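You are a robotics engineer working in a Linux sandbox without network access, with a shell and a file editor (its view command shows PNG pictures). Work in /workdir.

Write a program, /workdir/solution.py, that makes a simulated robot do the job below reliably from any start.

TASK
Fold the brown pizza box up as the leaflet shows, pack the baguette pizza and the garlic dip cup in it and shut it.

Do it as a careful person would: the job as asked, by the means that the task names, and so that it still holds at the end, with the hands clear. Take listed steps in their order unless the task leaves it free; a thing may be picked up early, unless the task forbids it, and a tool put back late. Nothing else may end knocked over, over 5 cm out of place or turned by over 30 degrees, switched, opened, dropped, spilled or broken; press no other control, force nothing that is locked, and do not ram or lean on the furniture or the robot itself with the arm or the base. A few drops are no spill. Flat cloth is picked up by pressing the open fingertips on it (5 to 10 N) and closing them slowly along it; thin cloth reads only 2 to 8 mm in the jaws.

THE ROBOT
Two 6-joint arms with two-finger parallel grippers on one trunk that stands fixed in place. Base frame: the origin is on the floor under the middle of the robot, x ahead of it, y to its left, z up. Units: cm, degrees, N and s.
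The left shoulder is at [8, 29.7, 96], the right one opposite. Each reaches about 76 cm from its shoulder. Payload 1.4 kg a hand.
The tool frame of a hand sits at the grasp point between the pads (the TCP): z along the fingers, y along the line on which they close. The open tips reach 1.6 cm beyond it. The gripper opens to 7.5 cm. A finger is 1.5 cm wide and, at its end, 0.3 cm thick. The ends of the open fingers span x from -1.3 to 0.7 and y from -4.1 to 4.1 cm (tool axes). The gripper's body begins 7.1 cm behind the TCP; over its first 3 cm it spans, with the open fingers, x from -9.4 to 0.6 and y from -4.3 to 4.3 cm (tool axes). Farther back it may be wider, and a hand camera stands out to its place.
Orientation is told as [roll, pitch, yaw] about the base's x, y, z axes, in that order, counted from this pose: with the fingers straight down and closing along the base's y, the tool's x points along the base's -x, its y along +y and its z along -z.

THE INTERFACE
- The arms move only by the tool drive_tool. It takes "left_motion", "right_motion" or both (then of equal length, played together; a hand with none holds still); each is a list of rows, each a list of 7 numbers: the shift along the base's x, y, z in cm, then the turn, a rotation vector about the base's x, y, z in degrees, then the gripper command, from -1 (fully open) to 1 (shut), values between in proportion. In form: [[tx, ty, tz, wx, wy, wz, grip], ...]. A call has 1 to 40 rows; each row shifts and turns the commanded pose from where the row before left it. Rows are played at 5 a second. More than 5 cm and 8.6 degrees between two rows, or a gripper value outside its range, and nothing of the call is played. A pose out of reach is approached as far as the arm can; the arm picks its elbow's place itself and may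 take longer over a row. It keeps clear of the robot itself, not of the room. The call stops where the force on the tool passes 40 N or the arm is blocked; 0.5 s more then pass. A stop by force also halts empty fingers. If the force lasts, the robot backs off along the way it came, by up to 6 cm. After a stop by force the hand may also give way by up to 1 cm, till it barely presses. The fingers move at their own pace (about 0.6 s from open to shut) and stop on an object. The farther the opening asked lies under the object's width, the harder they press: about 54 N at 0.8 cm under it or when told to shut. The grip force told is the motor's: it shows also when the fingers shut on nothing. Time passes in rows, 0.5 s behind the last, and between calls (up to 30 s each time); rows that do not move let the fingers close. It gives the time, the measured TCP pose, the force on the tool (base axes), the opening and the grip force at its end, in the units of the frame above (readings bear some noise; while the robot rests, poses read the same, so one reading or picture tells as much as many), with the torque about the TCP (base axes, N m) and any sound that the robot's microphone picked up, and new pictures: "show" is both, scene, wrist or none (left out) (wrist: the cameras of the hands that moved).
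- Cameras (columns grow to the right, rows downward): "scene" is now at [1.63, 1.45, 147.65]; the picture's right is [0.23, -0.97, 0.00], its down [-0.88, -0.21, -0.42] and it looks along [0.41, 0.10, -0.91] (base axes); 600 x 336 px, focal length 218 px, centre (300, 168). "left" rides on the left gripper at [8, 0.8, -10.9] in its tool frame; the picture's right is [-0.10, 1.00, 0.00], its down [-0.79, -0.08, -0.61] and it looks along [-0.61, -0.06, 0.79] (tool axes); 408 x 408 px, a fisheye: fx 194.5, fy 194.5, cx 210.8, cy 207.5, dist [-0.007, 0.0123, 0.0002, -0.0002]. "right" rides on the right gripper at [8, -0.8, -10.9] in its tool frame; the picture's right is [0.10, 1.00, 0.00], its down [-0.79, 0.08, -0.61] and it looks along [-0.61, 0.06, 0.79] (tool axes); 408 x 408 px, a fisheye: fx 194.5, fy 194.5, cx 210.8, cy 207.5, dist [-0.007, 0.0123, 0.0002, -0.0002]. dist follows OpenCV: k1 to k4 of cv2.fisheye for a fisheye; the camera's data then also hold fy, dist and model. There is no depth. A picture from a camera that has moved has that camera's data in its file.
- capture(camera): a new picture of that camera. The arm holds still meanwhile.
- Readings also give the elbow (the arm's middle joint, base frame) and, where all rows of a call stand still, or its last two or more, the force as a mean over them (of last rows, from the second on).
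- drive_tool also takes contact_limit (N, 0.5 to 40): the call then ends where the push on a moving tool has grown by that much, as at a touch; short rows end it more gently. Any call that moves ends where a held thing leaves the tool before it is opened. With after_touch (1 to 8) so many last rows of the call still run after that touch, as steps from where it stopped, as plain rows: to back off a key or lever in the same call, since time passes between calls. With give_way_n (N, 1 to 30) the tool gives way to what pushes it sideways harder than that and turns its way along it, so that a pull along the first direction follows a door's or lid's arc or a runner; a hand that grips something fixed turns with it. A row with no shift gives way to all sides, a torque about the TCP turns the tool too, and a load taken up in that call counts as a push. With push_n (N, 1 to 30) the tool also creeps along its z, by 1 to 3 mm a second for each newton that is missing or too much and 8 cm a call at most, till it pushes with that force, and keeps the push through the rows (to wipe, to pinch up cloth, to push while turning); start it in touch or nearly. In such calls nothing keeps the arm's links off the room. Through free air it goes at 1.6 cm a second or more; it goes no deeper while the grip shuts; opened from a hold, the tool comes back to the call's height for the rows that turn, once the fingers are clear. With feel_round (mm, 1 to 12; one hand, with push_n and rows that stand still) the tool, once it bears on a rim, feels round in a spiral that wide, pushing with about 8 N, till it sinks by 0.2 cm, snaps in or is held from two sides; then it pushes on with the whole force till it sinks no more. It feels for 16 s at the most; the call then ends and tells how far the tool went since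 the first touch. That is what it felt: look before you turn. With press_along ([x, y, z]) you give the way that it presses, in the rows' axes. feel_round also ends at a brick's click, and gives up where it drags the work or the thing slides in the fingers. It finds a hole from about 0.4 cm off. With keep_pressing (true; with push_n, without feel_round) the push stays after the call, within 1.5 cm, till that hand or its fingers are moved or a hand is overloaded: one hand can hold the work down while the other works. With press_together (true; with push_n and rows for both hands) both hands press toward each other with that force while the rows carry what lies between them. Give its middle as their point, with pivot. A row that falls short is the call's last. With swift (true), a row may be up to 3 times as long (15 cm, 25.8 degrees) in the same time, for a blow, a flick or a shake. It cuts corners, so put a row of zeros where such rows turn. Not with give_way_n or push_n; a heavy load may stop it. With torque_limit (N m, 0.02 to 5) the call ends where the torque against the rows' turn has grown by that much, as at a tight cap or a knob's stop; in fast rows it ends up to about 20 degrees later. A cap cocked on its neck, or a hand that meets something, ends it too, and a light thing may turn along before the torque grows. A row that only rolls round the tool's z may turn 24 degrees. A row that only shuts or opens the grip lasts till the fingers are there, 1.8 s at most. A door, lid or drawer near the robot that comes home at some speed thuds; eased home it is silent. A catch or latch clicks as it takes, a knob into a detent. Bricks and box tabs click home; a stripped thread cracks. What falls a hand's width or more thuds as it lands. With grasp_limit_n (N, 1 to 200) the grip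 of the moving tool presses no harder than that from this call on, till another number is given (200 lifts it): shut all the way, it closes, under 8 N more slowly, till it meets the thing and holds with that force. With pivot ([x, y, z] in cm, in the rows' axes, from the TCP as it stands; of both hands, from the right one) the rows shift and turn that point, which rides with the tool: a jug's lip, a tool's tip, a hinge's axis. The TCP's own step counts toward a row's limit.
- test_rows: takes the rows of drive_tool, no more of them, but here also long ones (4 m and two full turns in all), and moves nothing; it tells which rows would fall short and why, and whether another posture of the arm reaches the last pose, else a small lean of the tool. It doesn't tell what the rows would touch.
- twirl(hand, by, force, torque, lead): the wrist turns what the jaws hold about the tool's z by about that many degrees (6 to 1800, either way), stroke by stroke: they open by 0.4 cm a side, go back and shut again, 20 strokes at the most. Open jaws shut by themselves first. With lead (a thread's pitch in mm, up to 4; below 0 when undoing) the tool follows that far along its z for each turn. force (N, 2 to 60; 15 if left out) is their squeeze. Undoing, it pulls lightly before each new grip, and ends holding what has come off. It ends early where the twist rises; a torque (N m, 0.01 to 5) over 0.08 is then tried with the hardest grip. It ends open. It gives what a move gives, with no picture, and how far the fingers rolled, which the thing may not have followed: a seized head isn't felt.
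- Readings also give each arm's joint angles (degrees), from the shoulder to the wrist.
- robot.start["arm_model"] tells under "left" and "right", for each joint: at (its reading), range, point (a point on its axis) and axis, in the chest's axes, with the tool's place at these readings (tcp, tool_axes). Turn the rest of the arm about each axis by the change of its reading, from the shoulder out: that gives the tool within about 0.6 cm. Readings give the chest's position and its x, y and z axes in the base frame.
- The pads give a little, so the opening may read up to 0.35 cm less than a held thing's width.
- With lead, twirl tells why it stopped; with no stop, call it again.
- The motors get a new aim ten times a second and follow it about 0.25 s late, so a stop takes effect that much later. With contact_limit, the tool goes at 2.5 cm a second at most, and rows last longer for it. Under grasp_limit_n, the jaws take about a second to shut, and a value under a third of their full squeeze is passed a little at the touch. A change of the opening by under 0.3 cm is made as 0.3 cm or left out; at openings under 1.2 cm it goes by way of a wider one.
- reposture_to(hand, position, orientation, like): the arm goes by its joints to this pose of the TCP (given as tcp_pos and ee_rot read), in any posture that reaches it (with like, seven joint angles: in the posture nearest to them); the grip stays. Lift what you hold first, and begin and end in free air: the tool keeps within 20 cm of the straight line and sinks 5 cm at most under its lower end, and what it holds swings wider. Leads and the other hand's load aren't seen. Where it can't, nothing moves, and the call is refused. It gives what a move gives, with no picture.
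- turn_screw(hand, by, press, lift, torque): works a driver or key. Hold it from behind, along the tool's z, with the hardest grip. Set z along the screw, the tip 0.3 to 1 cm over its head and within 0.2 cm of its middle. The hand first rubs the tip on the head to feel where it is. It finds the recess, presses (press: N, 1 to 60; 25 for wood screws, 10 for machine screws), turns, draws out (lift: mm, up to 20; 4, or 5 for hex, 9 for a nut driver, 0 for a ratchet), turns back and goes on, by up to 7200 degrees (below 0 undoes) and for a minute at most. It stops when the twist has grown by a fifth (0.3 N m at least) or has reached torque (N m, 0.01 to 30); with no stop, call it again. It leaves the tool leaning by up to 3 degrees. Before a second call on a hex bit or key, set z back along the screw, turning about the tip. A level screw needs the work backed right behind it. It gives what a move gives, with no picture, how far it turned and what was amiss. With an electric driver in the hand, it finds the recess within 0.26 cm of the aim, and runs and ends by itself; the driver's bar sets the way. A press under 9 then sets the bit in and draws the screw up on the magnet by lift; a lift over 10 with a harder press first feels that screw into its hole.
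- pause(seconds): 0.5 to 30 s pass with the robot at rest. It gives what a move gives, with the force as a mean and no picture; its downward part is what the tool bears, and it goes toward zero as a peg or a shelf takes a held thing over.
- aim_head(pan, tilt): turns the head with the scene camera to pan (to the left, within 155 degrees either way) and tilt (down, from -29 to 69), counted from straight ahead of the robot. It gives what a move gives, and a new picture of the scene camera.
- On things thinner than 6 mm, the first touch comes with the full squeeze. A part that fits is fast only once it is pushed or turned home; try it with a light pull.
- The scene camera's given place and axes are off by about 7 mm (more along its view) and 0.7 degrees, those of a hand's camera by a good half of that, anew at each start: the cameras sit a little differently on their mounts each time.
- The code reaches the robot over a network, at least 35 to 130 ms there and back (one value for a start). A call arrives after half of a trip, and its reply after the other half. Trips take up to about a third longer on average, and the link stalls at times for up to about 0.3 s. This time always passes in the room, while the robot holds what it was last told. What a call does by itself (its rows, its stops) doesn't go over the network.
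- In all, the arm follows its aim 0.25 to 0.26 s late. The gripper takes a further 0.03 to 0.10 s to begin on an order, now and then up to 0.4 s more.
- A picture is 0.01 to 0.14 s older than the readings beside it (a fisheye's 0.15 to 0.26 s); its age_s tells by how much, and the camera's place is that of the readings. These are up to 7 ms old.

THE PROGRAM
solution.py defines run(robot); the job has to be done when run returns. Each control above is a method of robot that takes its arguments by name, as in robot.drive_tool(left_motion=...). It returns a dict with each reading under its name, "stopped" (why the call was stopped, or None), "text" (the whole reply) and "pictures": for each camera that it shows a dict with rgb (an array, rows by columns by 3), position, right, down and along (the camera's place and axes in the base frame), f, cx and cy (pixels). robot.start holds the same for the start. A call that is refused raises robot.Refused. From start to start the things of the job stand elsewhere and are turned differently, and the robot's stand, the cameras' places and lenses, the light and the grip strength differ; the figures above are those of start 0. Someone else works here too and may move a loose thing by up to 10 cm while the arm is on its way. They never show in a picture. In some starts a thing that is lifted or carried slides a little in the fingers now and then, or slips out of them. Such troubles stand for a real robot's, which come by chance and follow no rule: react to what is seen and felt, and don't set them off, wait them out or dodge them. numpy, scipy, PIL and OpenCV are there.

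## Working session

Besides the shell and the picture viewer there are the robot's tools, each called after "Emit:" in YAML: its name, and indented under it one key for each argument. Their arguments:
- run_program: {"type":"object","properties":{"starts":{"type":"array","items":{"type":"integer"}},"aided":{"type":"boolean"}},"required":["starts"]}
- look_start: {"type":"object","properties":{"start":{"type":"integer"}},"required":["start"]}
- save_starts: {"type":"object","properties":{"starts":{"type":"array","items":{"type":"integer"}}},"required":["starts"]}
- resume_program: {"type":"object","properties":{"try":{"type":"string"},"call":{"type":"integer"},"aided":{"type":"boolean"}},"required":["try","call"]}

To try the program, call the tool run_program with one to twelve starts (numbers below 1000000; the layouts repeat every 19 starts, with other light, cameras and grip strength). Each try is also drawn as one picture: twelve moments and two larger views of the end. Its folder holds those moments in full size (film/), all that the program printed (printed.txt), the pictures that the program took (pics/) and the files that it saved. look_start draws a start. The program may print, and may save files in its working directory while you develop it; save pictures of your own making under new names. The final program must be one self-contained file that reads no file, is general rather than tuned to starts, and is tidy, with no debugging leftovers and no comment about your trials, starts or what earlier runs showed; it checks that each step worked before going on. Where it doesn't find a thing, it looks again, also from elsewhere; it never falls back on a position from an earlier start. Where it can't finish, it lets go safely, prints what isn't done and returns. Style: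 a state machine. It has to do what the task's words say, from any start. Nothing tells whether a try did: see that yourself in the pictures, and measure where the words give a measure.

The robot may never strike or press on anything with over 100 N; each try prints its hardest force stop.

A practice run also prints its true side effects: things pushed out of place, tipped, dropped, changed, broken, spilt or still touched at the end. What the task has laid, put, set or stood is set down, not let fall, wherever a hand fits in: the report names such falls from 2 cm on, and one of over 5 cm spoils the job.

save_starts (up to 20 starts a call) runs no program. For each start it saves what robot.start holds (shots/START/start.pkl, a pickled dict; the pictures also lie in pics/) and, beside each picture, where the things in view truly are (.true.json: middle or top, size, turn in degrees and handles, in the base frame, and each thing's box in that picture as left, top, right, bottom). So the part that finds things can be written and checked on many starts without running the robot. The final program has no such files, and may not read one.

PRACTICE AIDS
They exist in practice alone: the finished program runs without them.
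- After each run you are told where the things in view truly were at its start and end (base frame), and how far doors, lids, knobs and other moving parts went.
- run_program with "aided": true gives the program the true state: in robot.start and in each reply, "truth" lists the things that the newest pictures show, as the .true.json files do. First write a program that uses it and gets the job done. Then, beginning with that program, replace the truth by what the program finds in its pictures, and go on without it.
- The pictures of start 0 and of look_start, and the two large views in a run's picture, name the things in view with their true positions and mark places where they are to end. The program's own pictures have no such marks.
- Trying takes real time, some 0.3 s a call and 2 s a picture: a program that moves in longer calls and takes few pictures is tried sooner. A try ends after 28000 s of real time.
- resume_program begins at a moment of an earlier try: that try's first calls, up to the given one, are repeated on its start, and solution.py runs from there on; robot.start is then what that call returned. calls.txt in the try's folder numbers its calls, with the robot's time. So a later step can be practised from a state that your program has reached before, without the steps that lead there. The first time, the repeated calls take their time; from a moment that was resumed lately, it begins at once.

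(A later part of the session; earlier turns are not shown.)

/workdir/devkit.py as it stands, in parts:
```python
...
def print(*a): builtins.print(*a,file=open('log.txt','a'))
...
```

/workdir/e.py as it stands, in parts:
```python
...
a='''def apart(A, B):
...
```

```bash
cd /workdir && cat src/d_sight.py | sed -n 1,371p; ls view pics start0/pics | head -60
```

```text
# ---------------------------------------------------------------- pictures

def blur(image, sigma):
    return cv2.GaussianBlur(image, (0, 0), sigma)


def sample(image, pixels, outside=0.):
    return map_coordinates(image, [pixels[..., 1], pixels[..., 0]], order=1, cval=outside)


class View:
    """A picture with its lens, and the maps in which card and edges are looked for."""

    def __init__(self, camera, picture):
        self.camera, self.lens = camera, picture
        axes = np.array([picture['right'], picture['down'], picture['along']]).T
        self.given = frame(Rotation.from_matrix(axes).as_matrix(), picture['position'])
        colour = np.log(blur(np.float32(picture['rgb']), .6) + 6)
        rows, columns = np.indices(colour.shape[:2])
        self.light = np.log(np.exp(colour).mean(-1))
        if camera == 'scene':
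            grey, dark, self.inside = colour.reshape(-1, 3), np.median(self.light) - .6, rows >= 0
        else:
            grey = colour[335:395, 180:240].reshape(-1, 3)  # the gripper's housing
            dark, self.inside = np.median(grey.mean(1)) + .35, np.hypot(columns - 204, rows - 204) < 212
        self.tint = colour - colour[..., 1:2] - np.median(grey - grey[:, 1:2], 0)
        self.card = np.clip((self.tint[..., 0] - self.tint[..., 2] - .06) / .34, 0, 1)
        self.clear = np.float32(self.inside & ((self.light > dark) | (self.card > .7)))
        self.busy = np.sqrt(blur(sum(g ** 2 for g in np.gradient(self.light)), 1.2))

    def project(self, camera, points):
        lens, seen = self.lens, place(inverse(camera), points)
        if 'dist' in lens:
            off = np.hypot(seen[..., 0], seen[..., 1]) + 1e-9
            angle = np.arctan2(off, seen[..., 2])
            scale = angle * np.polyval([*lens['dist'][::-1], 1], np.minimum(angle, 1.6) ** 2) / off
        else:
            scale = 1 / np.maximum(seen[..., 2], 1e-3)
        return seen[..., :2] * scale[..., None] * [lens['f'], lens.get('fy', lens['f'])] + [lens['cx'], lens['cy']]

    def fingertip(self, near):
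        """The point of the dark finger that ends near this pixel, if it stands out."""
        corner = np.round(near).astype(int) - 18
        patch = cv2.resize(np.exp(self.light[corner[1]:corner[1] + 37, corner[0]:corner[0] + 37]), None, fx=4, fy=4)
        dark, bright = np.percentile(patch[-20:], 5), np.percentile(patch[:50], 20)
        if bright < 1.7 * dark:
            return None
        parts = cv2.connectedComponents(np.uint8(patch < (dark + bright) / 2))[1]
        rows, columns = np.nonzero(parts == np.bincount(parts[-20:][parts[-20:] > 0]).argmax())
        if rows.min() < 4:
            return None
        return corner + (np.array([columns[rows < rows.min() + 8].mean(), rows.min()]) + .5) / 4 - .5


def behind(balls, eye, points, margin):
    """Tells which of the points the spheres hide from the eye."""
    rays, centres = points - eye, balls[:, :3] - eye
    depth = unit(rays) @ centres.T
    off = np.sqrt(np.maximum((centres ** 2).sum(1) - depth ** 2, 0))
    return ((depth > 3) & (depth < np.linalg.norm(rays, axis=1)[:, None] + 1) & (off < balls[:, 3] + margin)).any(1)


class Edges:
    """The edges of the folded box that an eye can see: against the background (`outer`), or raised rims over card."""
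    _rim = [(k, *point, *outward) for k, panel in enumerate(PANELS.values())
            for point, outward in _along_rim(panel.outline, .5, .35)]
    PANEL = np.array(_rim)[:, 0].astype(int)
    POINT, OUTWARD = np.insert(np.array(_rim)[:, 1:3], 2, CARD / 2, 1), np.insert(np.array(_rim)[:, 3:], 2, 0, 1)
    CUT = panel_at(POINT + .15 * OUTWARD) < 0

    def __init__(self, frames, eye):
        """All in the box's frame; `frames` holds the panels' frames in their order."""
        axes = frames[self.PANEL, :3, :3]
        middle = self.placed(frames, self.PANEL, self.POINT)
        outward, face = np.einsum('nij,nj->ni', axes, self.OUTWARD), axes[:, :, 2]
        ray = unit(middle - eye)
        aside = unit(np.cross(np.cross(face, outward), ray))
        aside *= np.where((aside * outward).sum(1) < 0, -1, 1)[:, None]
        hits = self._hits(frames, eye, middle + .1 * aside)
        hits[self.PANEL, np.arange(len(middle))] = np.inf
        seen = (1 - hits.min(0)) * np.linalg.norm(middle - eye, axis=1) < .35
        covered = [np.isfinite(self._hits(frames, eye, middle + step * aside)).any(0) for step in (.4, 1.)]
        outer, facing = ~covered[0] & ~covered[1], (ray * outward).sum(1) < 0
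        keep = seen & (outer | covered[0] & self.CUT & (middle[:, 2] > .8) & (abs((ray * face).sum(1)) > .15))
        rise = np.sign((aside * face).sum(1)) * np.where(facing, np.where(outer, .08, 0), CARD / 2)
        self.panel, self.local, self.outer = self.PANEL[keep], (self.POINT + rise[:, None] * Z)[keep], outer[keep]
        self.along, self.aside = np.cross(face, outward)[keep], aside[keep]
        self.points = self.placed(frames, self.panel, self.local)

    @staticmethod
    def placed(frames, panel, local):
        return np.einsum('nij,nj->ni', frames[panel, :3, :3], local) + frames[panel, :3, 3]

    @staticmethod
    def _hits(frames, eye, targets):
        """For each panel and target, the share of the way at which the ray meets that panel."""
        start = np.einsum('kji,kj->ki', frames[:, :3, :3], eye - frames[:, :3, 3])[:, None]
        rays = (targets - eye) @ frames[:, :3, :3]
        hits = np.full(rays.shape[:2], np.inf)
        for level in (.03, CARD - .03):
            share = (level - start[..., 2]) / (rays[..., 2] + 1e-9)
            met = (panel_at(start + share[..., None] * rays) == np.arange(len(frames))[:, None]) & (share > 0)
            hits = np.where(met, np.minimum(hits, share), hits)
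        return hits


Shot = namedtuple('Shot', 'view read load width hiding')


class Sight:
    """A Kalman filter over the box's place, its folds and the errors of the arms and cameras, fed by pictures."""
    FOLDS = slice(4, 18)  # they follow the box's x, y, z and yaw
    OWN = {'left': slice(18, 43), 'right': slice(43, 68), 'scene': slice(68, 74)}
    FINGERTIP = np.array([.68, .19, TIP])  # as the camera sees it; y counts from the pad

    def __init__(self, body, scene):
        self.body, self.scene = body, scene
        self.state = np.r_[44, 12, scene.table, 0, np.zeros(14), Arm.USUAL, Arm.USUAL, np.zeros(6)]
        self.doubt = np.diag(np.r_[30, 30, 2, 40, np.full(14, .3), Arm.SPREAD, Arm.SPREAD, .5, .5, .5, .5, .5, .9] ** 2)
        self.mounts = {hand: inverse(body.read_pose(hand)) @ View(hand, body.reading['pictures'][hand]).given for hand in HANDS}
        self.postures = {hand: body.joints(hand) for hand in HANDS}
        self.locked = set()
        self._publish()

    def _publish(self):
        for name in self.scene.packed & set(self.scene.food):
            self.scene.food[name] = self._box(self.state) @ inverse(self.scene.box) @ self.scene.food[name]
        self.scene.box, self.scene.table = self._box(self.state), self.state[2]
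        self.scene.angles = dict(zip(HINGES, self.state[self.FOLDS]))
        for hand in HANDS:
            self.body.arms[hand].errors = self.state[self.OWN[hand]]

    @staticmethod
    def _box(state):
        return frame(turn(Z, state[3]), state[:3])

    def _frames(self, state):
        return np.array([*panel_frames(dict(zip(HINGES, state[self.FOLDS]))).values()])

    def camera(self, shot, state=None):
        """Where the camera truly was."""
        name = shot.view.camera
        errors = (self.state if state is None else state)[self.OWN[name]]
        if name == 'scene':
            return shot.view.given @ nudge(errors)
        return self.body.arms[name].true_pose(shot.read, shot.load, errors) @ self.mounts[name] @ nudge(errors[Arm.CAMERA])

    def shoot(self, camera):
        body = self.body
        view = View(camera, body.robot.capture(camera=camera)['pictures'][camera])
        arms = np.vstack([body.balls(hand) + [0, 0, 0, .2 if hand == camera else 1] for hand in HANDS])
        if camera == 'scene':
            return Shot(view, None, None, None, arms)
        return Shot(view, view.given @ inverse(self.mounts[camera]), body.load(camera), body.width(camera), arms)

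    # What the robot's own work changes

    def box_may_move(self, shift, spin, to=None):
        if to is not None:
            self.state[[0, 1, 3]] = *to[:2, 3], atan(to[1, 0], to[0, 0])
        self.doubt[[0, 1, 3], [0, 1, 3]] += np.square([shift, shift, spin])
        self._publish()

    def expect(self, spread, **angles):
        """These folds should now stand at these angles, each give or take `spread`."""
        for name, angle in angles.items():
            k = self.FOLDS.start + HINGES.index(name)
            self.state[k], self.doubt[k], self.doubt[:, k] = angle, 0, 0
            self.doubt[k, k] = spread ** 2
        self._publish()

    def lock(self, **angles):
        """These folds are held at these angles for good."""
        self.locked |= set(angles)
        self.expect(.3, **angles)

    def may_bend(self, spread, **shares):
        """These folds may have moved together, each by its share of `spread`."""
        way = np.zeros(len(self.state))
        way[self.FOLDS] = [shares.get(name, 0) for name in HINGES]
        self.doubt += spread ** 2 * np.outer(way, way)

    def spread(self, *names):
        """The doubt that is left about the sum of these folds."""
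        picked = [self.FOLDS.start + HINGES.index(name) for name in names]
        return np.sqrt(self.doubt[np.ix_(picked, picked)].sum())

    def telling(self, eye, name):
        """How well an eye at this place can read a fold's angle."""
        way = np.r_[np.zeros(4), np.array(HINGES) == name, np.zeros(len(self.state) - 18)]
        eye, marks = place(inverse(self.scene.box), eye), []
        for off in np.array([-1, 0, .7]) * min(self.spread(name), 15):
            frames = self._frames(self.state + off * way)
            edges = Edges(frames, eye)
            moves = Edges.placed(self._frames(self.state + (off + 1) * way), edges.panel, edges.local) - edges.points
            shifts = (moves * edges.aside).sum(1) / np.linalg.norm(edges.points - eye, axis=1)
            face_on = abs((unit(edges.points - eye) * frames[edges.panel, :3, 2]).sum(1))
            marks.append(np.linalg.norm(shifts * np.where(edges.outer, 1, .4) * np.minimum(face_on / .25, 1)))
        return min(marks)

    # Fitting the box to a picture

    def _edges(self, shot, state):
        """The edges in view, with their pixels and their outward normals in the picture."""
        view, box = shot.view, self._box(state)
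        camera = inverse(box) @ self.camera(shot, state)
        edges = Edges(self._frames(state), camera[:3, 3])
        pixels = view.project(camera, edges.points)
        along = unit(view.project(camera, edges.points + .1 * edges.along) - pixels)
        normals = along[:, ::-1] * [1, -1]
        normals *= np.sign(((view.project(camera, edges.points + .1 * edges.aside) - pixels) * normals).sum(1))[:, None]
        hiding = np.vstack([shot.hiding, self.scene.food_balls()])
        hidden = behind(hiding, place(box, camera[:3, 3]), place(box, edges.points), .15)
        keep = (sample(np.float32(view.inside), pixels) > .9) & ~hidden
        return edges.panel[keep], edges.local[keep], edges.outer[keep], pixels[keep], normals[keep]

    @staticmethod
    def _profile(view, outer, pixels, normals, steps):
        """How much of an edge there is at these steps along each normal, from 0 to about 1."""
        def at(image, shift):
            return sample(image, pixels[:, None] + normals[:, None] * (steps + shift)[:, None])
        step = .6 * (at(view.card, -1) - at(view.card, 1)) + .5 * (at(view.card, -3) - at(view.card, 3))
        ridge = np.tanh((at(view.busy, 0) - (at(view.busy, -5) + at(view.busy, 5)) / 2) / .06)
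        return np.where(outer[:, None], step, ridge), np.minimum(at(view.clear, -3.5), at(view.clear, 3.5)) > .9

    def _agreement(self, shot, state, panels):
        panel, _, outer, pixels, normals = self._edges(shot, state)
        picked = np.isin(panel, panels)
        strength, clear = self._profile(shot.view, outer[picked], pixels[picked], normals[picked], np.arange(-1.5, 1.6, .75))
        return ((strength.max(1, initial=0) - .35) * clear.all(1)).sum()

    def _scan(self, shot, state, doubt):
        """Tries the doubtful folds through their whole range; gives the state and the panels that were not made out."""
        unseen = []
        spreads, ways = np.linalg.eigh(doubt[self.FOLDS, self.FOLDS])
        doubtful = [(np.sqrt(s), w) for s, w in zip(spreads[::-1], ways.T[::-1]) if s > 3.5 ** 2]
        for spread, way in doubtful * (1 + (len(doubtful) > 1)):
            way = np.r_[np.zeros(4), way, np.zeros(len(state) - 18)]
            panels = np.flatnonzero(abs(self._frames(state + way) - self._frames(state)).max((1, 2)) > .03)
            done = (state - self.state) @ way
            steps = np.arange(-3 * spread, 3 * spread, 1.5 if len(panels) > 3 else 2.5)
            trials = [(step, state + (step - done) * way) for step in steps]
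            trials = [(step, trial) for step, trial in trials if trial[self.FOLDS][abs(way[self.FOLDS]) > .3].min() > -25]
            scores = [self._agreement(shot, trial, panels) - (step / spread) ** 2 for step, trial in trials]
            unseen = [k for k in unseen if k not in panels]
            if max(scores) > 2.5:
                state = trials[np.argmax(scores)][1]
            else:
                unseen += list(panels)
        return state, unseen

    def _tips(self, shot):
        """The fingertips in the tool's frame and in the picture."""
        if shot.view.camera == 'scene' or shot.width < OPEN - .2:
            return np.zeros((0, 3)), np.zeros((0, 2))
        mount = self.mounts[shot.view.camera]
        tips = [(self.FINGERTIP + Y * shot.width / 2) * [1, s, 1] for s in (-1, 1)]
        found = [(tip, shot.view.fingertip(shot.view.project(mount, tip))) for tip in tips]
        found = [pair for pair in found if pair[1] is not None]
        return np.reshape([tip for tip, _ in found], (-1, 3)), np.reshape([pixel for _, pixel in found], (-1, 2))

    def _refine(self, shot, state, doubt, skipped, rounds, widest):
        """Pulls the state to the nearest edges; gives it with its doubt and the count and share of edges that fit."""
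        view, own = shot.view, self.OWN[shot.view.camera]
        tips, tip_pixels = self._tips(shot)
        free = np.r_[0:18, own.start:own.stop]
        for k in range(rounds):
            if k % 3 == 0:
                found = self._edges(shot, state)
                panel, local, outer, _, normals = (a[~np.isin(found[0], skipped)] for a in found)

                def predict(x):
                    camera = inverse(self._box(x)) @ self.camera(shot, x)
                    pixels = view.project(camera, Edges.placed(self._frames(x), panel, local))
                    seen = view.project(self.mounts[view.camera] @ nudge(x[own][Arm.CAMERA]), tips) if len(tips) else tip_pixels
                    return pixels, np.r_[(pixels * normals).sum(1), seen.ravel()]
                base = predict(state)[1]
                slopes = np.zeros((len(base), len(state)))
                slopes[:, free] = np.transpose([predict(state + step)[1] - base for step in .02 * np.eye(len(state))[free]]) / .02
                vague = 3 * np.sqrt(((slopes @ doubt) * slopes).sum(1))[:len(panel)]
            pixels, now = predict(state)
            reach = np.maximum(np.minimum(vague, widest) * .6 ** k, 2.5)
            steps = np.arange(-reach.max(initial=3) - 1, reach.max(initial=3) + 1.1, .25)
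            strength, clear = self._profile(view, outer, pixels, normals, steps)
            strength *= clear & (abs(steps) < reach[:, None] + 1)
            best = steps[np.argmax(strength * np.exp(-.3 * (steps / reach[:, None]) ** 2), 1)]
            peak = np.where(abs(steps - best[:, None]) < 2, strength, 0)
            top = peak.max(1, initial=0)
            share = np.maximum(peak - .75 * top[:, None], 0)
            misses = np.r_[share @ steps / (share.sum(1) + 1e-9), tip_pixels.ravel() - now[len(panel):]]
            trust = np.r_[(top > .35) * np.where(outer, 1 / 1.5 ** 2, 1 / 3 ** 2), np.full(tips.size // 3 * 2, 2.)]
            scale = np.r_[np.maximum(reach / 3, .8), np.full(tips.size // 3 * 2, max(8 * .6 ** k, 1.))]
            move = np.zeros(len(state))
            for _ in range(4):
                weights = trust / (1 + ((misses - slopes @ move) / scale) ** 2)
                after = np.linalg.inv(np.linalg.inv(doubt) + slopes.T @ (weights[:, None] * slopes))
                move = after @ (slopes.T @ (weights * misses) + np.linalg.solve(doubt, self.state - state))
            state = state + move
        fits = ((top > .35) & (abs(misses - slopes @ move)[:len(panel)] < 1.3))[outer]
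        return state, (after + after.T) / 2, fits.sum(), fits.sum() / max(clear[outer][:, len(steps) // 2].sum(), 1)

    def _search(self, shot, span, spin):
        """The state with the box where its shape best matches the card in the picture."""
        view, state, camera = shot.view, self.state.copy(), self.camera(shot)
        edges = Edges(self._frames(state), place(inverse(self._box(state)), camera[:3, 3]))
        around = (edges.points + 1.6 * edges.aside)[edges.outer][::3]
        points = np.vstack([(edges.points - 1.2 * edges.aside)[edges.outer][::3], self.scene.box_points()[::9], around])
        signs = np.r_[np.ones(len(points) - len(around)), -1.5 * np.ones(len(around))]
        image = blur((view.card - .5) * view.clear, 1)
        for reach, turns, pitch in ((span, spin, 1.5), (1.5, 4, .5)):
            shifts = np.mgrid[-reach:reach + .1:pitch, -reach:reach + .1:pitch, 0:1].reshape(3, -1).T + state[:3]
            yaws = state[3] + np.arange(-turns, turns + .1, 2.6 * pitch)
            scores = np.array([sample(image, view.project(camera, shifts[:, None] + points @ turn(Z, yaw).T)) @ signs
                               for yaw in yaws])
            best = np.unravel_index(scores.argmax(), scores.shape)
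            state[:4] = *shifts[best[1]], yaws[best[0]]
        return state

    def _fit(self, shot, state, doubt, widest):
        vague = np.sqrt(np.diag(doubt)[self.FOLDS]) > 3.5
        if vague.any():
            moved = abs(self._frames(state + np.r_[np.zeros(4), vague, np.zeros(len(state) - 18)]) - self._frames(state))
            state = self._refine(shot, state, doubt, np.flatnonzero(moved.max((1, 2)) > 1e-6), 3, widest)[0]
        state, unseen = self._scan(shot, state, doubt)
        return self._refine(shot, state, doubt, unseen, 6, 7 if vague.any() else widest)

    def _forget_posture(self, shot):
        hand = shot.view.camera
        posture = joints_of(hand, shot.read)
        kept = np.exp(-np.linalg.norm(posture - self.postures[hand]) / 50 - .05)
        picked = np.arange(len(self.state))[self.OWN[hand]][Arm.PASSING]
        self.postures[hand] = posture
        self.state[picked] *= kept
        self.doubt[picked] *= kept
        self.doubt[:, picked] *= kept
        self.doubt[picked, picked] += (1 - kept ** 2) * Arm.SPREAD[Arm.PASSING] ** 2

    def reconsider(self, shot, guesses):
        """Looks for the box all over the bench, with its folds as they were or as in the guess that fits best."""
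        state, doubt = self.state, self.doubt
        best = 0, state, doubt
        for guess in ({}, *guesses):
            self.state, self.doubt = state.copy(), doubt.copy()
            self.expect(4, **guess)
            score = self.observe(shot, 27, 40) and self._agreement(shot, self.state, range(len(PANELS)))
            if score > 1.05 * best[0]:
                best = score, self.state, self.doubt
        score, self.state, self.doubt = best
        self._publish()
        return score > 0

    def observe(self, shot, span=12., spin=24.):
        """Updates the estimate from a picture; tells whether the box was made out in it."""
        if shot.view.camera in HANDS:
            self._forget_posture(shot)
        creeping = [abs(angle) > 5 and name not in self.locked for name, angle in self.scene.angles.items()]
        self.doubt[self.FOLDS, self.FOLDS] += np.diag(creeping) * .5 ** 2
        state, doubt, count, share = self._fit(shot, self.state, self.doubt, 14)
        if share < .75 and span:
            loose = self.doubt.copy()
            loose[[0, 1, 3], [0, 1, 3]] += 16, 16, 50
            again = self._fit(shot, self._search(shot, span, spin), loose, 14)
            if again[3] > share + .1 and again[2] > count:
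                state, doubt, count, share = again
        if count < 20 or share < .55:
            return False
        self.state, self.doubt = state, doubt
        self._publish()
        return True
pics:

start0/pics:
000_left.json
000_left.png
000_right.json
000_right.png
000_scene.json
000_scene.png

view:
a.png
all1.png
all2.png
b.png
sheet.png
sheet_a.png
sheet_b.png
```

View /workdir/start0/pics/000_scene.png

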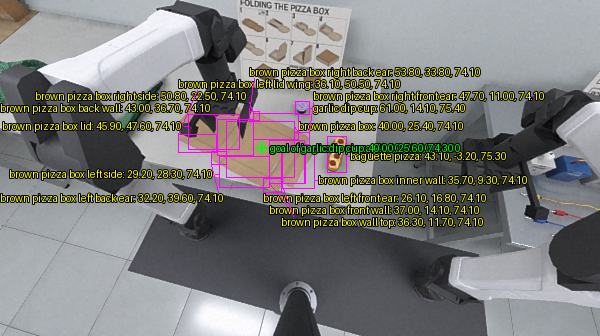

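```bash
cd /workdir && ls -la view old | head -60; ls runs | head -30; grep -l -i leaflet runs/00*/printed.txt 2>/dev/null | head; ls runs/00*/ | head -60
```

```text
old:
total 136
drwxr-xr-x 12 agent agent 4096 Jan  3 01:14 .
drwxr-xr-x  9 agent agent 4096 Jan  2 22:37 ..
-rw-r--r--  1 agent agent 2453 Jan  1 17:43 ba.py
-rw-r--r--  1 agent agent  819 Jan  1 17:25 e1.py
-rw-r--r--  1 agent agent  988 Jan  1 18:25 e10.py
-rw-r--r--  1 agent agent  966 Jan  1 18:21 e11.py
-rw-r--r--  1 agent agent  943 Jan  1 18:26 e12.py
-rw-r--r--  1 agent agent 1439 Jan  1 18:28 e13.py
-rw-r--r--  1 agent agent 1637 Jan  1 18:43 e14.py
-rw-r--r--  1 agent agent 2060 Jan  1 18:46 e15.py
-rw-r--r--  1 agent agent 2239 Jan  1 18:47 e16.py
-rw-r--r--  1 agent agent 1487 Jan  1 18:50 e17.py
-rw-r--r--  1 agent agent 1173 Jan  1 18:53 e18.py
-rw-r--r--  1 agent agent 1308 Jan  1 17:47 e2.py
-rw-r--r--  1 agent agent  465 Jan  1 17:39 e3.py
-rw-r--r--  1 agent agent 1150 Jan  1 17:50 e4.py
-rw-r--r--  1 agent agent 1181 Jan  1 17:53 e5.py
-rw-r--r--  1 agent agent 1084 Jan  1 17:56 e6.py
-rw-r--r--  1 agent agent 1028 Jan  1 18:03 e7.py
-rw-r--r--  1 agent agent 1520 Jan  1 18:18 e8.py
-rw-r--r--  1 agent agent 1603 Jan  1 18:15 e9.py
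-rw-r--r--  1 agent agent 2873 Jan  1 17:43 fit0.py
-rw-r--r--  1 agent agent  363 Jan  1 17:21 show.py
drwxr-xr-x  2 agent agent 4096 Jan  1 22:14 src1
drwxr-xr-x  2 agent agent 4096 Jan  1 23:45 src2
drwxr-xr-x  2 agent agent 4096 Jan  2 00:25 src3
drwxr-xr-x  2 agent agent 4096 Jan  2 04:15 src_076
drwxr-xr-x  2 agent agent 4096 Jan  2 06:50 src_084
drwxr-xr-x  2 agent agent 4096 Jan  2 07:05 src_085
drwxr-xr-x  2 agent agent 4096 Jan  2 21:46 src_088
drwxr-xr-x  2 agent agent 4096 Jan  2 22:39 src_089
drwxr-xr-x  2 agent agent 4096 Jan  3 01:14 src_091
drwxr-xr-x  2 agent agent 4096 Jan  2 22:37 src_pre_tidy
-rw-r--r--  1 agent agent  793 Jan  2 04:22 x_roll.py

view:
total 17040
drwxr-xr-x 2 agent agent    4096 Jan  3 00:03 .
drwxr-xr-x 9 agent agent    4096 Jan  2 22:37 ..
-rw-r--r-- 1 agent agent 2570742 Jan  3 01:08 a.png
-rw-r--r-- 1 agent agent 2682977 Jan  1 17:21 all1.png
-rw-r--r-- 1 agent agent 2630059 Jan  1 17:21 all2.png
-rw-r--r-- 1 agent agent 2964687 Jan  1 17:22 b.png
-rw-r--r-- 1 agent agent 2459082 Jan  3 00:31 sheet.png
-rw-r--r-- 1 agent agent 2053771 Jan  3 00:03 sheet_a.png
-rw-r--r-- 1 agent agent 2063446 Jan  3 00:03 sheet_b.png
002_start0
003_start9
004_start9
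005_start9
006_start9
007_start9
008_start9
009_start9
010_start9
011_start9
012_start9
013_start9
014_start9
015_start9
016_start9
017_start9
018_start9
019_start9
020_start9
021_start9
022_start9
023_start9
024_start9
025_start14
025_start9
026_start9
027_start9
028_start9
029_start9
030_start9
runs/002_start0/:
calls.txt
film
film.png
pics
printed.txt
solution.py

runs/003_start9/:
calls.txt
film
film.png
log.pkl
pics
printed.txt
solution.py

runs/004_start9/:
calls.txt
film
film.png
log.pkl
pics
printed.txt
solution.py

runs/005_start9/:
calls.txt
film
film.png
log.pkl
pics
printed.txt
solution.py

runs/006_start9/:
calls.txt
film
film.png
log.pkl
pics
printed.txt
solution.py

runs/007_start9/:
calls.txt
film
film.png
log.pkl
pics
printed.txt
solution.py

runs/008_start9/:
calls.txt
film
film.png
pics
printed.txt
solution.py
```

```bash
cd /workdir && ls runs/002_start0/pics runs/003_start9/pics; python3 - <<'E'
import cv2,glob
fs=sorted(glob.glob('runs/002_start0/pics/*.png'))+sorted(glob.glob('runs/003_start9/pics/*.png'))
ims=[cv2.resize(cv2.imread(f),(300,300)) for f in fs[:24]]
import numpy as np
while len(ims)%6: ims.append(ims[0]*0)
cv2.imwrite('view/a.png',np.vstack([np.hstack(ims[i:i+6]) for i in range(0,len(ims),6)]))
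print(fs[:24])
E
```

```text
runs/002_start0/pics:
000_left.json
000_left.png
000_right.json
000_right.png
000_scene.json
000_scene.png
002_left.json
002_left.png
002_scene.json
002_scene.png
004_left.json
004_left.png
004_scene.json
004_scene.png
006_left.json
006_left.png
006_scene.json
006_scene.png
008_left.json
008_left.png
010_left.json
010_left.png
012_left.json
012_left.png
012_scene.json
012_scene.png
014_left.json
014_left.png
014_scene.json
014_scene.png
016_left.json
016_left.png
016_scene.json
016_scene.png
018_left.json
018_left.png
018_scene.json
018_scene.png
019_scene.json
019_scene.png

runs/003_start9/pics:
000_left.json
000_left.png
000_right.json
000_right.png
000_scene.json
000_scene.png
005_right.json
005_right.png
005_scene.json
005_scene.png
006_left.json
006_left.png
006_scene.json
006_scene.png
007_right.json
007_right.png
008_left.json
008_left.png
008_scene.json
008_scene.png
009_right.json
009_right.png
010_left.json
010_left.png
010_scene.json
010_scene.png
011_right.json
011_right.png
013_left.json
013_left.png
015_left.json
015_left.png
028_left.json
028_left.png
035_left.json
035_left.png
['runs/002_start0/pics/000_left.png', 'runs/002_start0/pics/000_right.png', 'runs/002_start0/pics/000_scene.png', 'runs/002_start0/pics/002_left.png', 'runs/002_start0/pics/002_scene.png', 'runs/002_start0/pics/004_left.png', 'runs/002_start0/pics/004_scene.png', 'runs/002_start0/pics/006_left.png', 'runs/002_start0/pics/006_scene.png', 'runs/002_start0/pics/008_left.png', 'runs/002_start0/pics/010_left.png', 'runs/002_start0/pics/012_left.png', 'runs/002_start0/pics/012_scene.png', 'runs/002_start0/pics/014_left.png', 'runs/002_start0/pics/014_scene.png', 'runs/002_start0/pics/016_left.png', 'runs/002_start0/pics/016_scene.png', 'runs/002_start0/pics/018_left.png',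 'runs/002_start0/pics/018_scene.png', 'runs/002_start0/pics/019_scene.png', 'runs/003_start9/pics/000_left.png', 'runs/003_start9/pics/000_right.png', 'runs/003_start9/pics/000_scene.png', 'runs/003_start9/pics/005_right.png']
```

View /workdir/view/a.png

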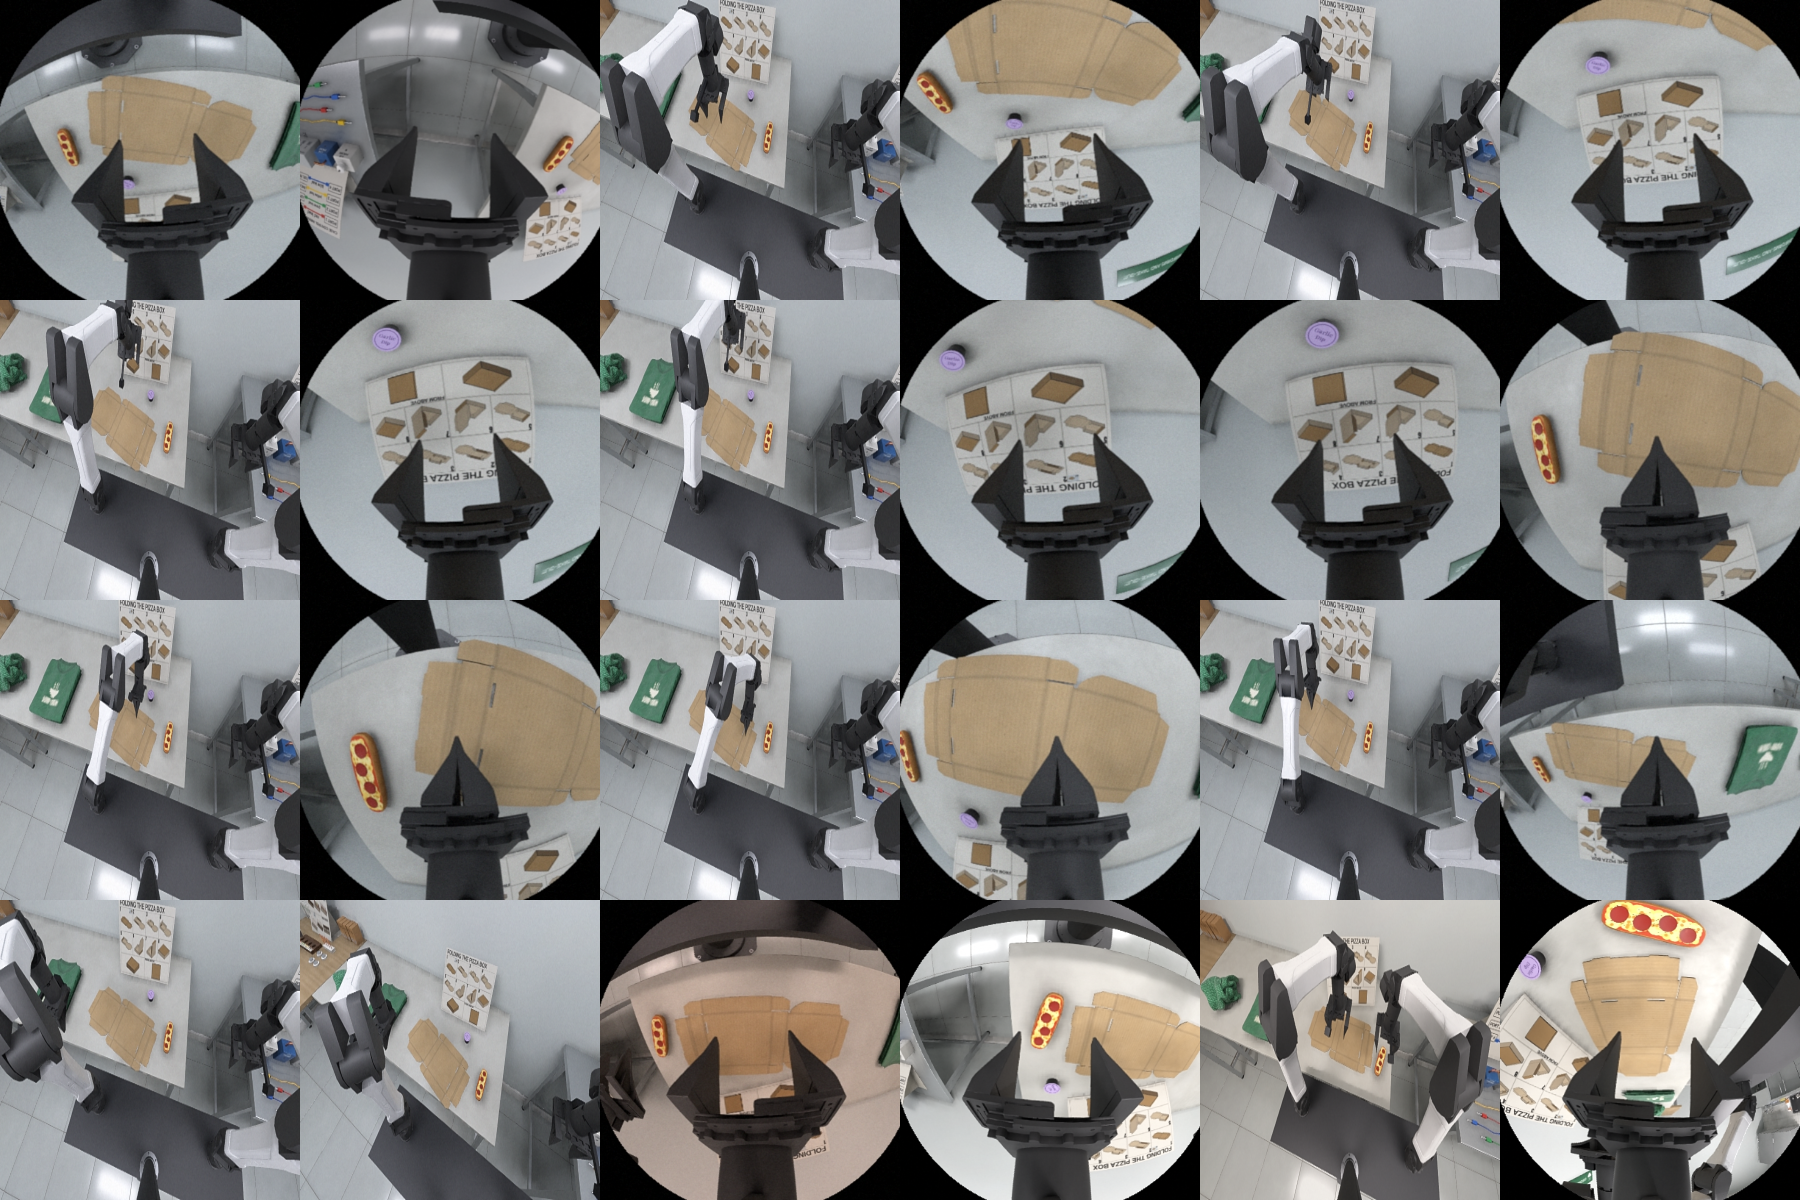

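```bash
cd /workdir && python3 - <<'E'
import cv2,numpy as np
ims=[]
for f in ('010_left','012_left'):
    im=cv2.imread(f'runs/002_start0/pics/{f}.png')[::-1,::-1]
    ims.append(cv2.resize(im[120:330,50:330],None,fx=3.4,fy=3.4,interpolation=cv2.INTER_CUBIC))
cv2.imwrite('view/a.png',np.hstack(ims))
E
```

```text
(no output)
```

View /workdir/view/a.png

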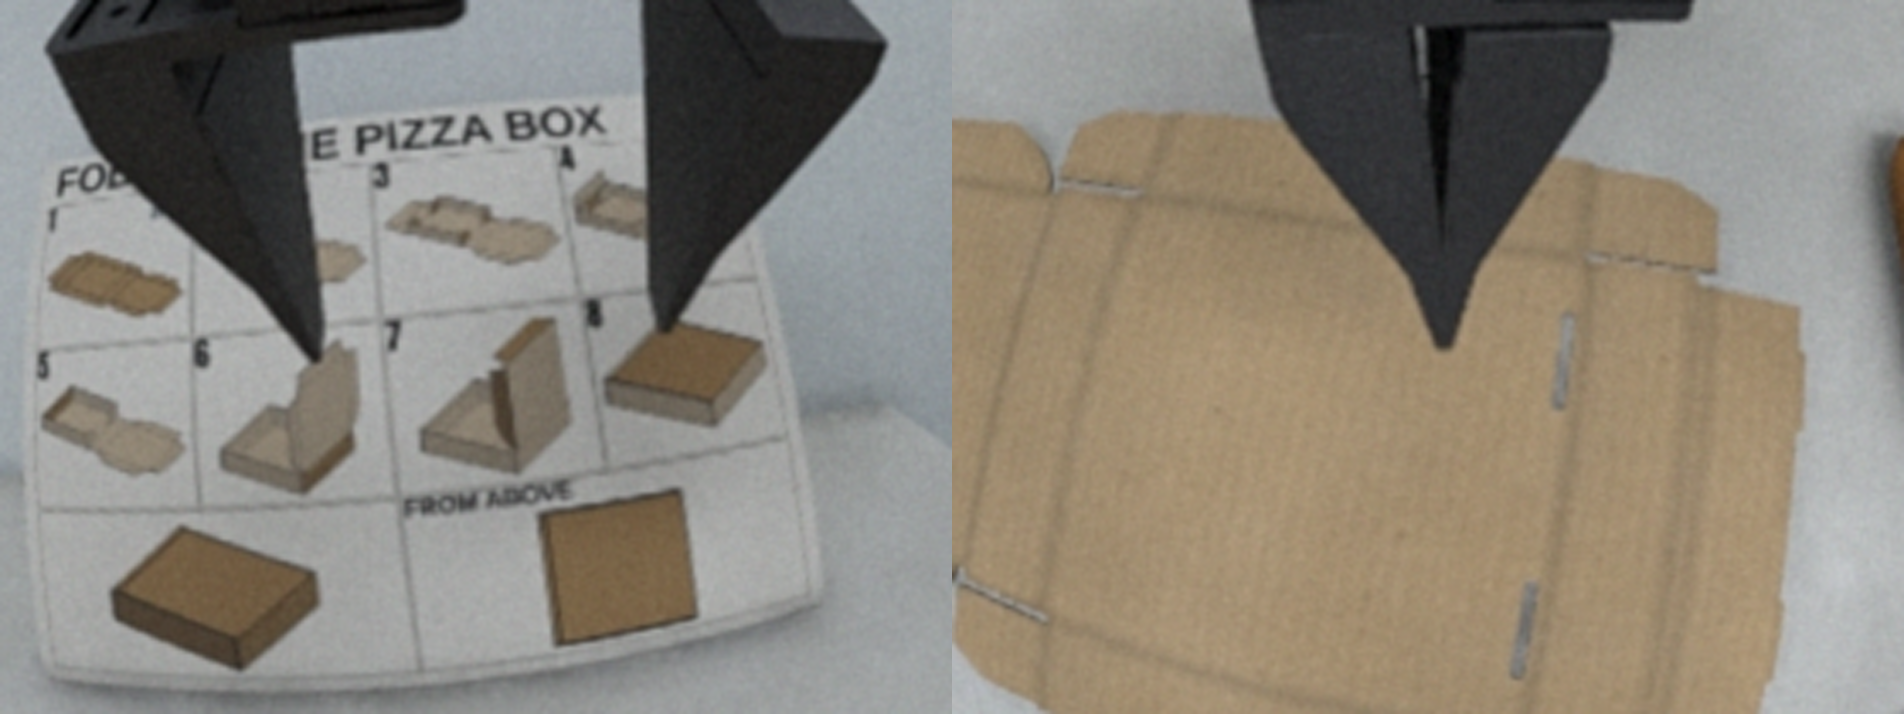

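```bash
cd /workdir && cat src/h_ears.py src/l_layout.py && cat mock.py
```

```text
# ---------------------------------------------------------------- the ears


def free_axes(towards, leans):
    """Tool axes for shut fingers, leaning towards each of some level directions, with a cost for the lean."""
    for direction in towards:
        for lean in leans:
            for yaw in range(0, 360, 30):
                yield turn(cross(Z, direction), lean) @ grip_axes(turn(Z, yaw) @ Y), lean / 100


def blend(R0, R1, t):
    return Rotation.from_rotvec(np.clip(t, 0, 1) * Rotation.from_matrix(R1 @ R0.T).as_rotvec()).as_matrix() @ R0


class EarSweep:
    """Shut fingertips take an ear round its crease, turning from the axes R0 to R1 on the way.

    At first they must push low and far out, or the soft side tips inwards and the ear digs into the card.
    """
    SPLAYED = -14.  # how an ear stands before it is folded
    MOST_TIPPING = .72

    def __init__(self, scene, ear, end, R0, R1):
        s, e = (1 if ear[-1] == '+' else -1), (1 if ear[0] == 'b' else -1)
        side = scene.box @ panel_frames(scene.angles)['side' + ear[-1]]
        self.root = place(side, [10.2 * s, 9.22 * e, CARD / 2])
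        self.along, self.inward, self.up = e * side[:3, 1], side[:3, 2], s * side[:3, 0]
        self.length = 4.87 if e > 0 else 5.45
        self.first = min(scene.angles[ear], 70 if scene.angles[ear] > 55 else 0)
        self.end, self.R0, self.R1 = end, R0, R1

    def touch(self, bend):
        """Axes, fingertip and push at this bend, and the height of the touch over its distance from the crease."""
        R = blend(self.R0, self.R1, (bend - 85) / 50)
        ray, normal = cos(bend) * self.along + sin(bend) * self.inward, cos(bend) * self.inward - sin(bend) * self.along
        radius = self.length - np.interp(bend, [80, 140], [1.3, 1.8])
        points = SHUT_FINGERS @ R.T @ np.array([ray, self.up, normal]).T + [radius, 0, 0]
        points = points[(points[:, 1] < 2.9) & (points[:, 0] < self.length)]
        out, height, stand_off = points[np.argmax(points[:, 2] - .03 * points[:, 1])]
        return R, self.root + radius * ray - (stand_off + CARD / 2) * normal, normal, (height + 1) / max(out, .5)

    def tipping(self):
        return np.mean([self.touch(bend)[3] for bend in (10, 35, 60, 85)])

    def goal(self, bend, clear=0., lift=0., push=0.):
        R, tip, normal, _ = self.touch(bend)
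        return tip_goal(R, tip - clear * normal + lift * Z, push * normal)

    def hover(self):
        return self.goal(self.first, 1.2, 4.5)

    def starting(self):
        pushing = [self.goal(bend, push=2) for bend in np.linspace(self.first, 85, 7)[1:]]
        return [self.hover(), self.goal(self.first, 1.2), *pushing]

    def ending(self):
        return [self.goal(bend, push=2) for bend in np.linspace(85, self.end, 5)[1:]]

    def leaving(self):
        return [self.goal(self.end - 30), self.goal(self.end - 65, .5), self.goal(self.end - 65, .5, 5)]

    def outline(self):
        return [self.goal(self.first, 1.2), self.goal(85, push=2)] + (self.ending()[::-2] if self.end > 85 else [])


# ---------------------------------------------------------------- sharing out the table

class Layout:
    """Finds places for the box, and for the loose food that is in the way there."""
    # Rectangles in the box's frame as (half width, from v, to v)
    BLANK = [(13.6, -15, 14.4), (9.3, -19.1, 35.6), (12.2, 14, 31.5)]
    WORK = [(15.5, -9, 31), (14, -16.5, 0), (9.5, -20, 37), (6.5, -28, 0)]
    BOX, BOX_WORK = [(9.6, -10, 35.6), (12.2, 14, 31.5)], [(11, -12, 37), (14, 14, 31), (5, -19, 0)]

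    def __init__(self, scene):
        self.scene, self.loose = scene, scene.loose()
        self.own, self.work = (self.BLANK, self.WORK) if scene.angles['front'] < 70 else (self.BOX, self.BOX_WORK)
        self.low = scene.clutter[scene.clutter[:, 2] < scene.table + 2]

    @cached_property
    def spots(self):
        return {name: self._spots(name) for name in self.loose}

    @staticmethod
    def outside(rectangles, box, points):
        """Seen from above, how far the points are outside the rectangles."""
        u, v = np.moveaxis((points[..., :2] - box[:2, 3]) @ box[:2, :2], -1, 0)
        offs = [(abs(u) - half, np.maximum(v0 - v, v - v1)) for half, v0, v1 in rectangles]
        return np.min([np.hypot(np.maximum(a, 0), np.maximum(b, 0)) + np.minimum(np.maximum(a, b), 0) for a, b in offs], 0)

    @staticmethod
    def spine(name, pose):
        """Points along a food's middle; it reaches half its width beyond them."""
        half = (FOOD[name].length - FOOD[name].width) / 2
        return place(pose, np.outer(np.linspace(-half, half, 5), X))[:, :2]

    def _spots(self, name):
        """Poses on the free table, with their spines and their margins to the edges and the clutter."""
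        scene, radius = self.scene, FOOD[name].width / 2
        grid = np.mgrid[28:67:1.5, scene.right_edge + radius + .8:14:1.2, 0:180:30 if name == 'baguette' else 180]
        poses = np.array([frame(turn(Z, yaw), [x, y, scene.table]) for x, y, yaw in grid.reshape(3, -1).T])
        spines = np.array([self.spine(name, pose) for pose in poses])
        from_clutter = cdist(spines.reshape(-1, 2), self.low[:, :2]).min(1, initial=99).reshape(-1, 5) - 4
        margins = np.minimum((spines - [scene.front_edge + .5, scene.right_edge]).min(2) + .5, from_clutter).min(1) - radius
        return poses[margins > 1], spines[margins > 1], margins[margins > 1]

    def _leeway(self, name, spines, station):
        """How far a food is from the work at the station and from the box's way there."""
        ways = [self.outside(self.own, between(self.scene.box, station, t), spines) for t in (.33, .67)]
        return np.min([self.outside(self.work, station, spines), *ways], 0).min(-1) - FOOD[name].width / 2

    def _places(self, name, station, others):
        """Poses for a food, the cheapest first, that keep off the spines of the others."""
        poses, spines, margins = self.spots[name]
        margins = np.minimum(margins, self._leeway(name, spines, station) + .2)
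        margins = np.minimum(margins, self.outside(self.own, self.scene.box, spines).min(1) - 2.9)
        for spine in others:
            margins = np.minimum(margins, np.linalg.norm(spines[:, :, None] - spine, axis=-1).min((1, 2)) - 6.8)
        costs = (np.linalg.norm(poses[:, :2, 3] - self.scene.food[name][:2, 3], axis=1) / 60
                 + np.maximum(poses[:, 0, 3] - 55, 0) / 25 + np.maximum(2.5 - margins, 0) / 5)
        return [(poses[k], costs[k]) for k in np.argsort(costs) if margins[k] > .7]

    def nearer(self, name):
        """Free places within easy reach for a food, each with its cost."""
        poses, spines, margins = self.spots[name]
        margins = np.minimum(margins, self.outside(self.own, self.scene.box, spines).min(1) - 5)
        for each in self.loose:
            spine = self.spine(each, self.scene.food[each])
            margins = np.minimum(margins, np.linalg.norm(spines[:, :, None] - spine, axis=-1).min((1, 2)) - 6.8 * (each != name))
        costs = abs(poses[:, 0, 3] - 42) / 15 + np.linalg.norm(poses[:, :2, 3] - self.scene.food[name][:2, 3], axis=1) / 60
        return [(poses[k], costs[k]) for k in np.argsort(costs) if margins[k] > 1.2]

    def in_the_way(self, station, slack=0.):
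        return [name for name in self.loose if self._leeway(name, self.spine(name, self.scene.food[name]), station) < -slack]

    def borne(self, station):
        """How far the spots at which the fingers pin the card lie within the table's edges."""
        return self.scene.within_edges(place(station, [(-7.8, -9, 0), (-7.8, 7, 0), (-7, 23.5, 0), (0, self.own[1][1] - 1.5, 0)]))

    def clearing(self, station):
        """The cost of clearing a station, and the moves for it: each a food with the places that it may go to."""
        now = {name: self.spine(name, self.scene.food[name]) for name in self.loose}
        in_the_way = self.in_the_way(station)
        if not in_the_way:
            return 0, []
        plans = [(np.inf, [])]
        for order in [in_the_way[:1]] * (len(in_the_way) == 1) + [self.loose, self.loose[::-1]] * (len(self.loose) > 1):
            ends, moves = {name: now[name] for name in self.loose if name not in order}, {}
            for name in sorted(order):  # the long baguette has the first choice
                earlier = [now[n] for n in order[order.index(name) + 1:]]
                moves[name] = self._places(name, station, [*ends.values(), *earlier])
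                if not moves[name]:
                    break
                ends[name] = self.spine(name, moves[name][0][0])
            else:
                plans.append((sum(1 + moves[name][0][1] for name in order), [(name, moves[name]) for name in order]))
        return min(plans, key=lambda plan: plan[0])

    def stations(self, near, count=180):
        """Places for the box that the table bears and that can be cleared, the best first."""
        scene, found = self.scene, []
        for x, y, yaw in np.mgrid[34:50:1., 5:22:2., -6:20:4.].reshape(3, -1).T:
            pose = frame(turn(Z, yaw), [x, y, scene.table])
            if self.borne(pose) > 1:
                cramped = max(2 - self.outside(self.work, pose, self.low).min(initial=99), 0)
                found.append((np.linalg.norm(([x, y, yaw] - near) * [1, .5, .35]) + 3 * cramped, pose))
        found = sorted(found, key=lambda pair: pair[0])[:count]
        found = [(cost + self.clearing(pose)[0], pose) for cost, pose in found]
        return [pose for cost, pose in sorted(found, key=lambda pair: pair[0]) if cost < np.inf]
# offline smoke test: ideal arm, no pictures.  mock.py until layouts...
import sys
exec(open('off.py').read())
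NAMES={'baguette':'baguette pizza','cup':'garlic dip cup'}
xyy=lambda T: f2([T[0,3],T[1,3],atan(T[1,0],T[0,0])],0)
class Mock:
    class Refused(Exception): pass
    def __init__(s,k):
        s.start=pickle.load(open(f'shots/{k}/start.pkl','rb')); s.r=dict(s.start,stopped=None,text='heard: click, click'); s.t=0; s.n=0; s.P={}
    def aim_head(s,**a): return dict(s.r)
    def pause(s,seconds): s.t+=seconds; return dict(s.r)
    def capture(s,camera): return s.start
    def drive_tool(s,**a):
        s.n+=1
        for h in HANDS:
            rows=a.get(h+'_motion')
            if rows is None: continue
            assert 1<=len(rows)<=40
            T=s.P.get(h,frame(Rotation.from_euler('xyz',s.r[h+'_ee_rot'],degrees=True).as_matrix()@FINGERS_DOWN,s.r[h+'_tcp_pos']))
            for r in rows:
                assert np.linalg.norm(r[:3])<5 and np.linalg.norm(r[3:6])<8.6 and abs(r[6])<=1
                T=frame(Rotation.from_rotvec(r[3:6],degrees=True).as_matrix()@T[:3,:3],T[:3,3]+r[:3])
            s.P[h]=T; s.r[h+'_tcp_pos']=list(T[:3,3]); s.r[h+'_ee_rot']=list(Rotation.from_matrix(T[:3,:3]@FINGERS_DOWN).as_euler('xyz',degrees=True))
            s.r[h+'_gripper_width']=(1-rows[-1][6])*OPEN/2; n=len(rows)
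        s.t+=n/5+.7
        return dict(s.r)
real_find=find_food
def trial(k,until):
    global find_food
    m=Mock(k); job=Job(m); S,sc=job.sight,job.scene; find_food=real_find
    f=glob.glob(f'runs/*_start{k}/shot_0004.pkl')
    if f: S0,sh,d=load(f[-1]); S.state=S0.state.copy(); S._publish()
    else: sh=S.shoot('scene'); S.reconsider(sh,())
    T={t['name']:t for f in glob.glob(f'shots/{k}/pics/*.true.json') for t in json.load(open(f))['things']}
    for n,N in NAMES.items():
        if N in T: sc.food[n]=frame(turn(Z,T[N]['yaw']*(n!='cup')),[*T[N]['centre'][:2],sc.table])
    for n in FOOD:
        p=real_find(S,sh,n,sc.table)
        if p is not None: sc.food[n]=p
    map_bench(S,sh); out=[f'{k}: edge {sc.front_edge} {sc.right_edge}']
    def observe(shot,**a): m.t+=.3; S.doubt=np.diag(np.minimum(np.diag(S.doubt),1)); return True
    S.observe=observe; S.shoot=lambda c: c; S.camera=lambda shot,state=None: frame(np.eye(3),[45,0,140]); job.spot_food=lambda s: None; find_food=lambda s,shot,n,foot,near=None,**k: sc.food.get(n)
    job.recover=None; job.find_box=lambda: job.withdraw(); job.check_held=lambda h,n: None
    def slide(st,f=job.slide): out.append('slide>'+xyy(st)); f(st)
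    def carry(n,p,f=job.bring): out.append(n[:3]+' '+xyy(sc.food[n])+f' ({len(p)})'); f(n,p); out[-1]+='>'+xyy(sc.food[n])
    job.slide,job.bring=slide,carry
    Stroke.anchor=lambda *a: None
    def pw(h,roll,f=job.pinch_wall): f(h,roll); job.body.reading[h+'_gripper_width']=m.r[h+'_gripper_width']=.9; job.body.clicks=-4; out.append(f'roll {roll.u} {roll.roll}')
    job.pinch_wall=pw
    if 'patch_mock' in globals(): patch_mock(job,m,out)
    st='make_room'; t=time.time()
    try:
        for h in HANDS: job.mover.park(h)
        for _ in range(25):
            if st in (until,'done'): break
            st=getattr(job,st)()
    except Setback as e:
        out.append(f'SETBACK in {st}: {e}'); pickle.dump((vars(sc),S.state),open(f'/tmp/fail{k}.pkl','wb'))
    if os.environ.get('DRAW'): draw(job,k)
    print(' | '.join(out),f'[{m.n} calls {m.t:.0f}s cpu {time.time()-t:.0f}s]',flush=True)
import os
ims=[]
def draw(job,k):
    sc=job.scene; im=np.full((280,440,3),255,np.uint8); q=lambda x,y:(int((70-y)*4),int((85-x)*4))
    cv2.line(im,q(sc.front_edge,80),q(sc.front_edge,sc.right_edge),(255,0,0)); cv2.line(im,q(85,sc.right_edge),q(sc.front_edge,sc.right_edge),(255,0,0))
    for b in np.vstack([sc.clutter[sc.clutter[:,2]<sc.table+2],sc.food_balls()]): cv2.circle(im,q(*b[:2]),int(4*b[3]),(0,0,255))
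    for p in place(sc.box,sc.box_points()): cv2.circle(im,q(*p[:2]),1,(200,120,0))
    cv2.putText(im,str(k),(4,16),0,.6,(0,0,0),2); ims.append(im); grid(list(ims),3)
if os.path.exists('mock2.py'): exec(open('mock2.py').read())
for k in sys.argv[2:]: trial(int(k),sys.argv[1])
```

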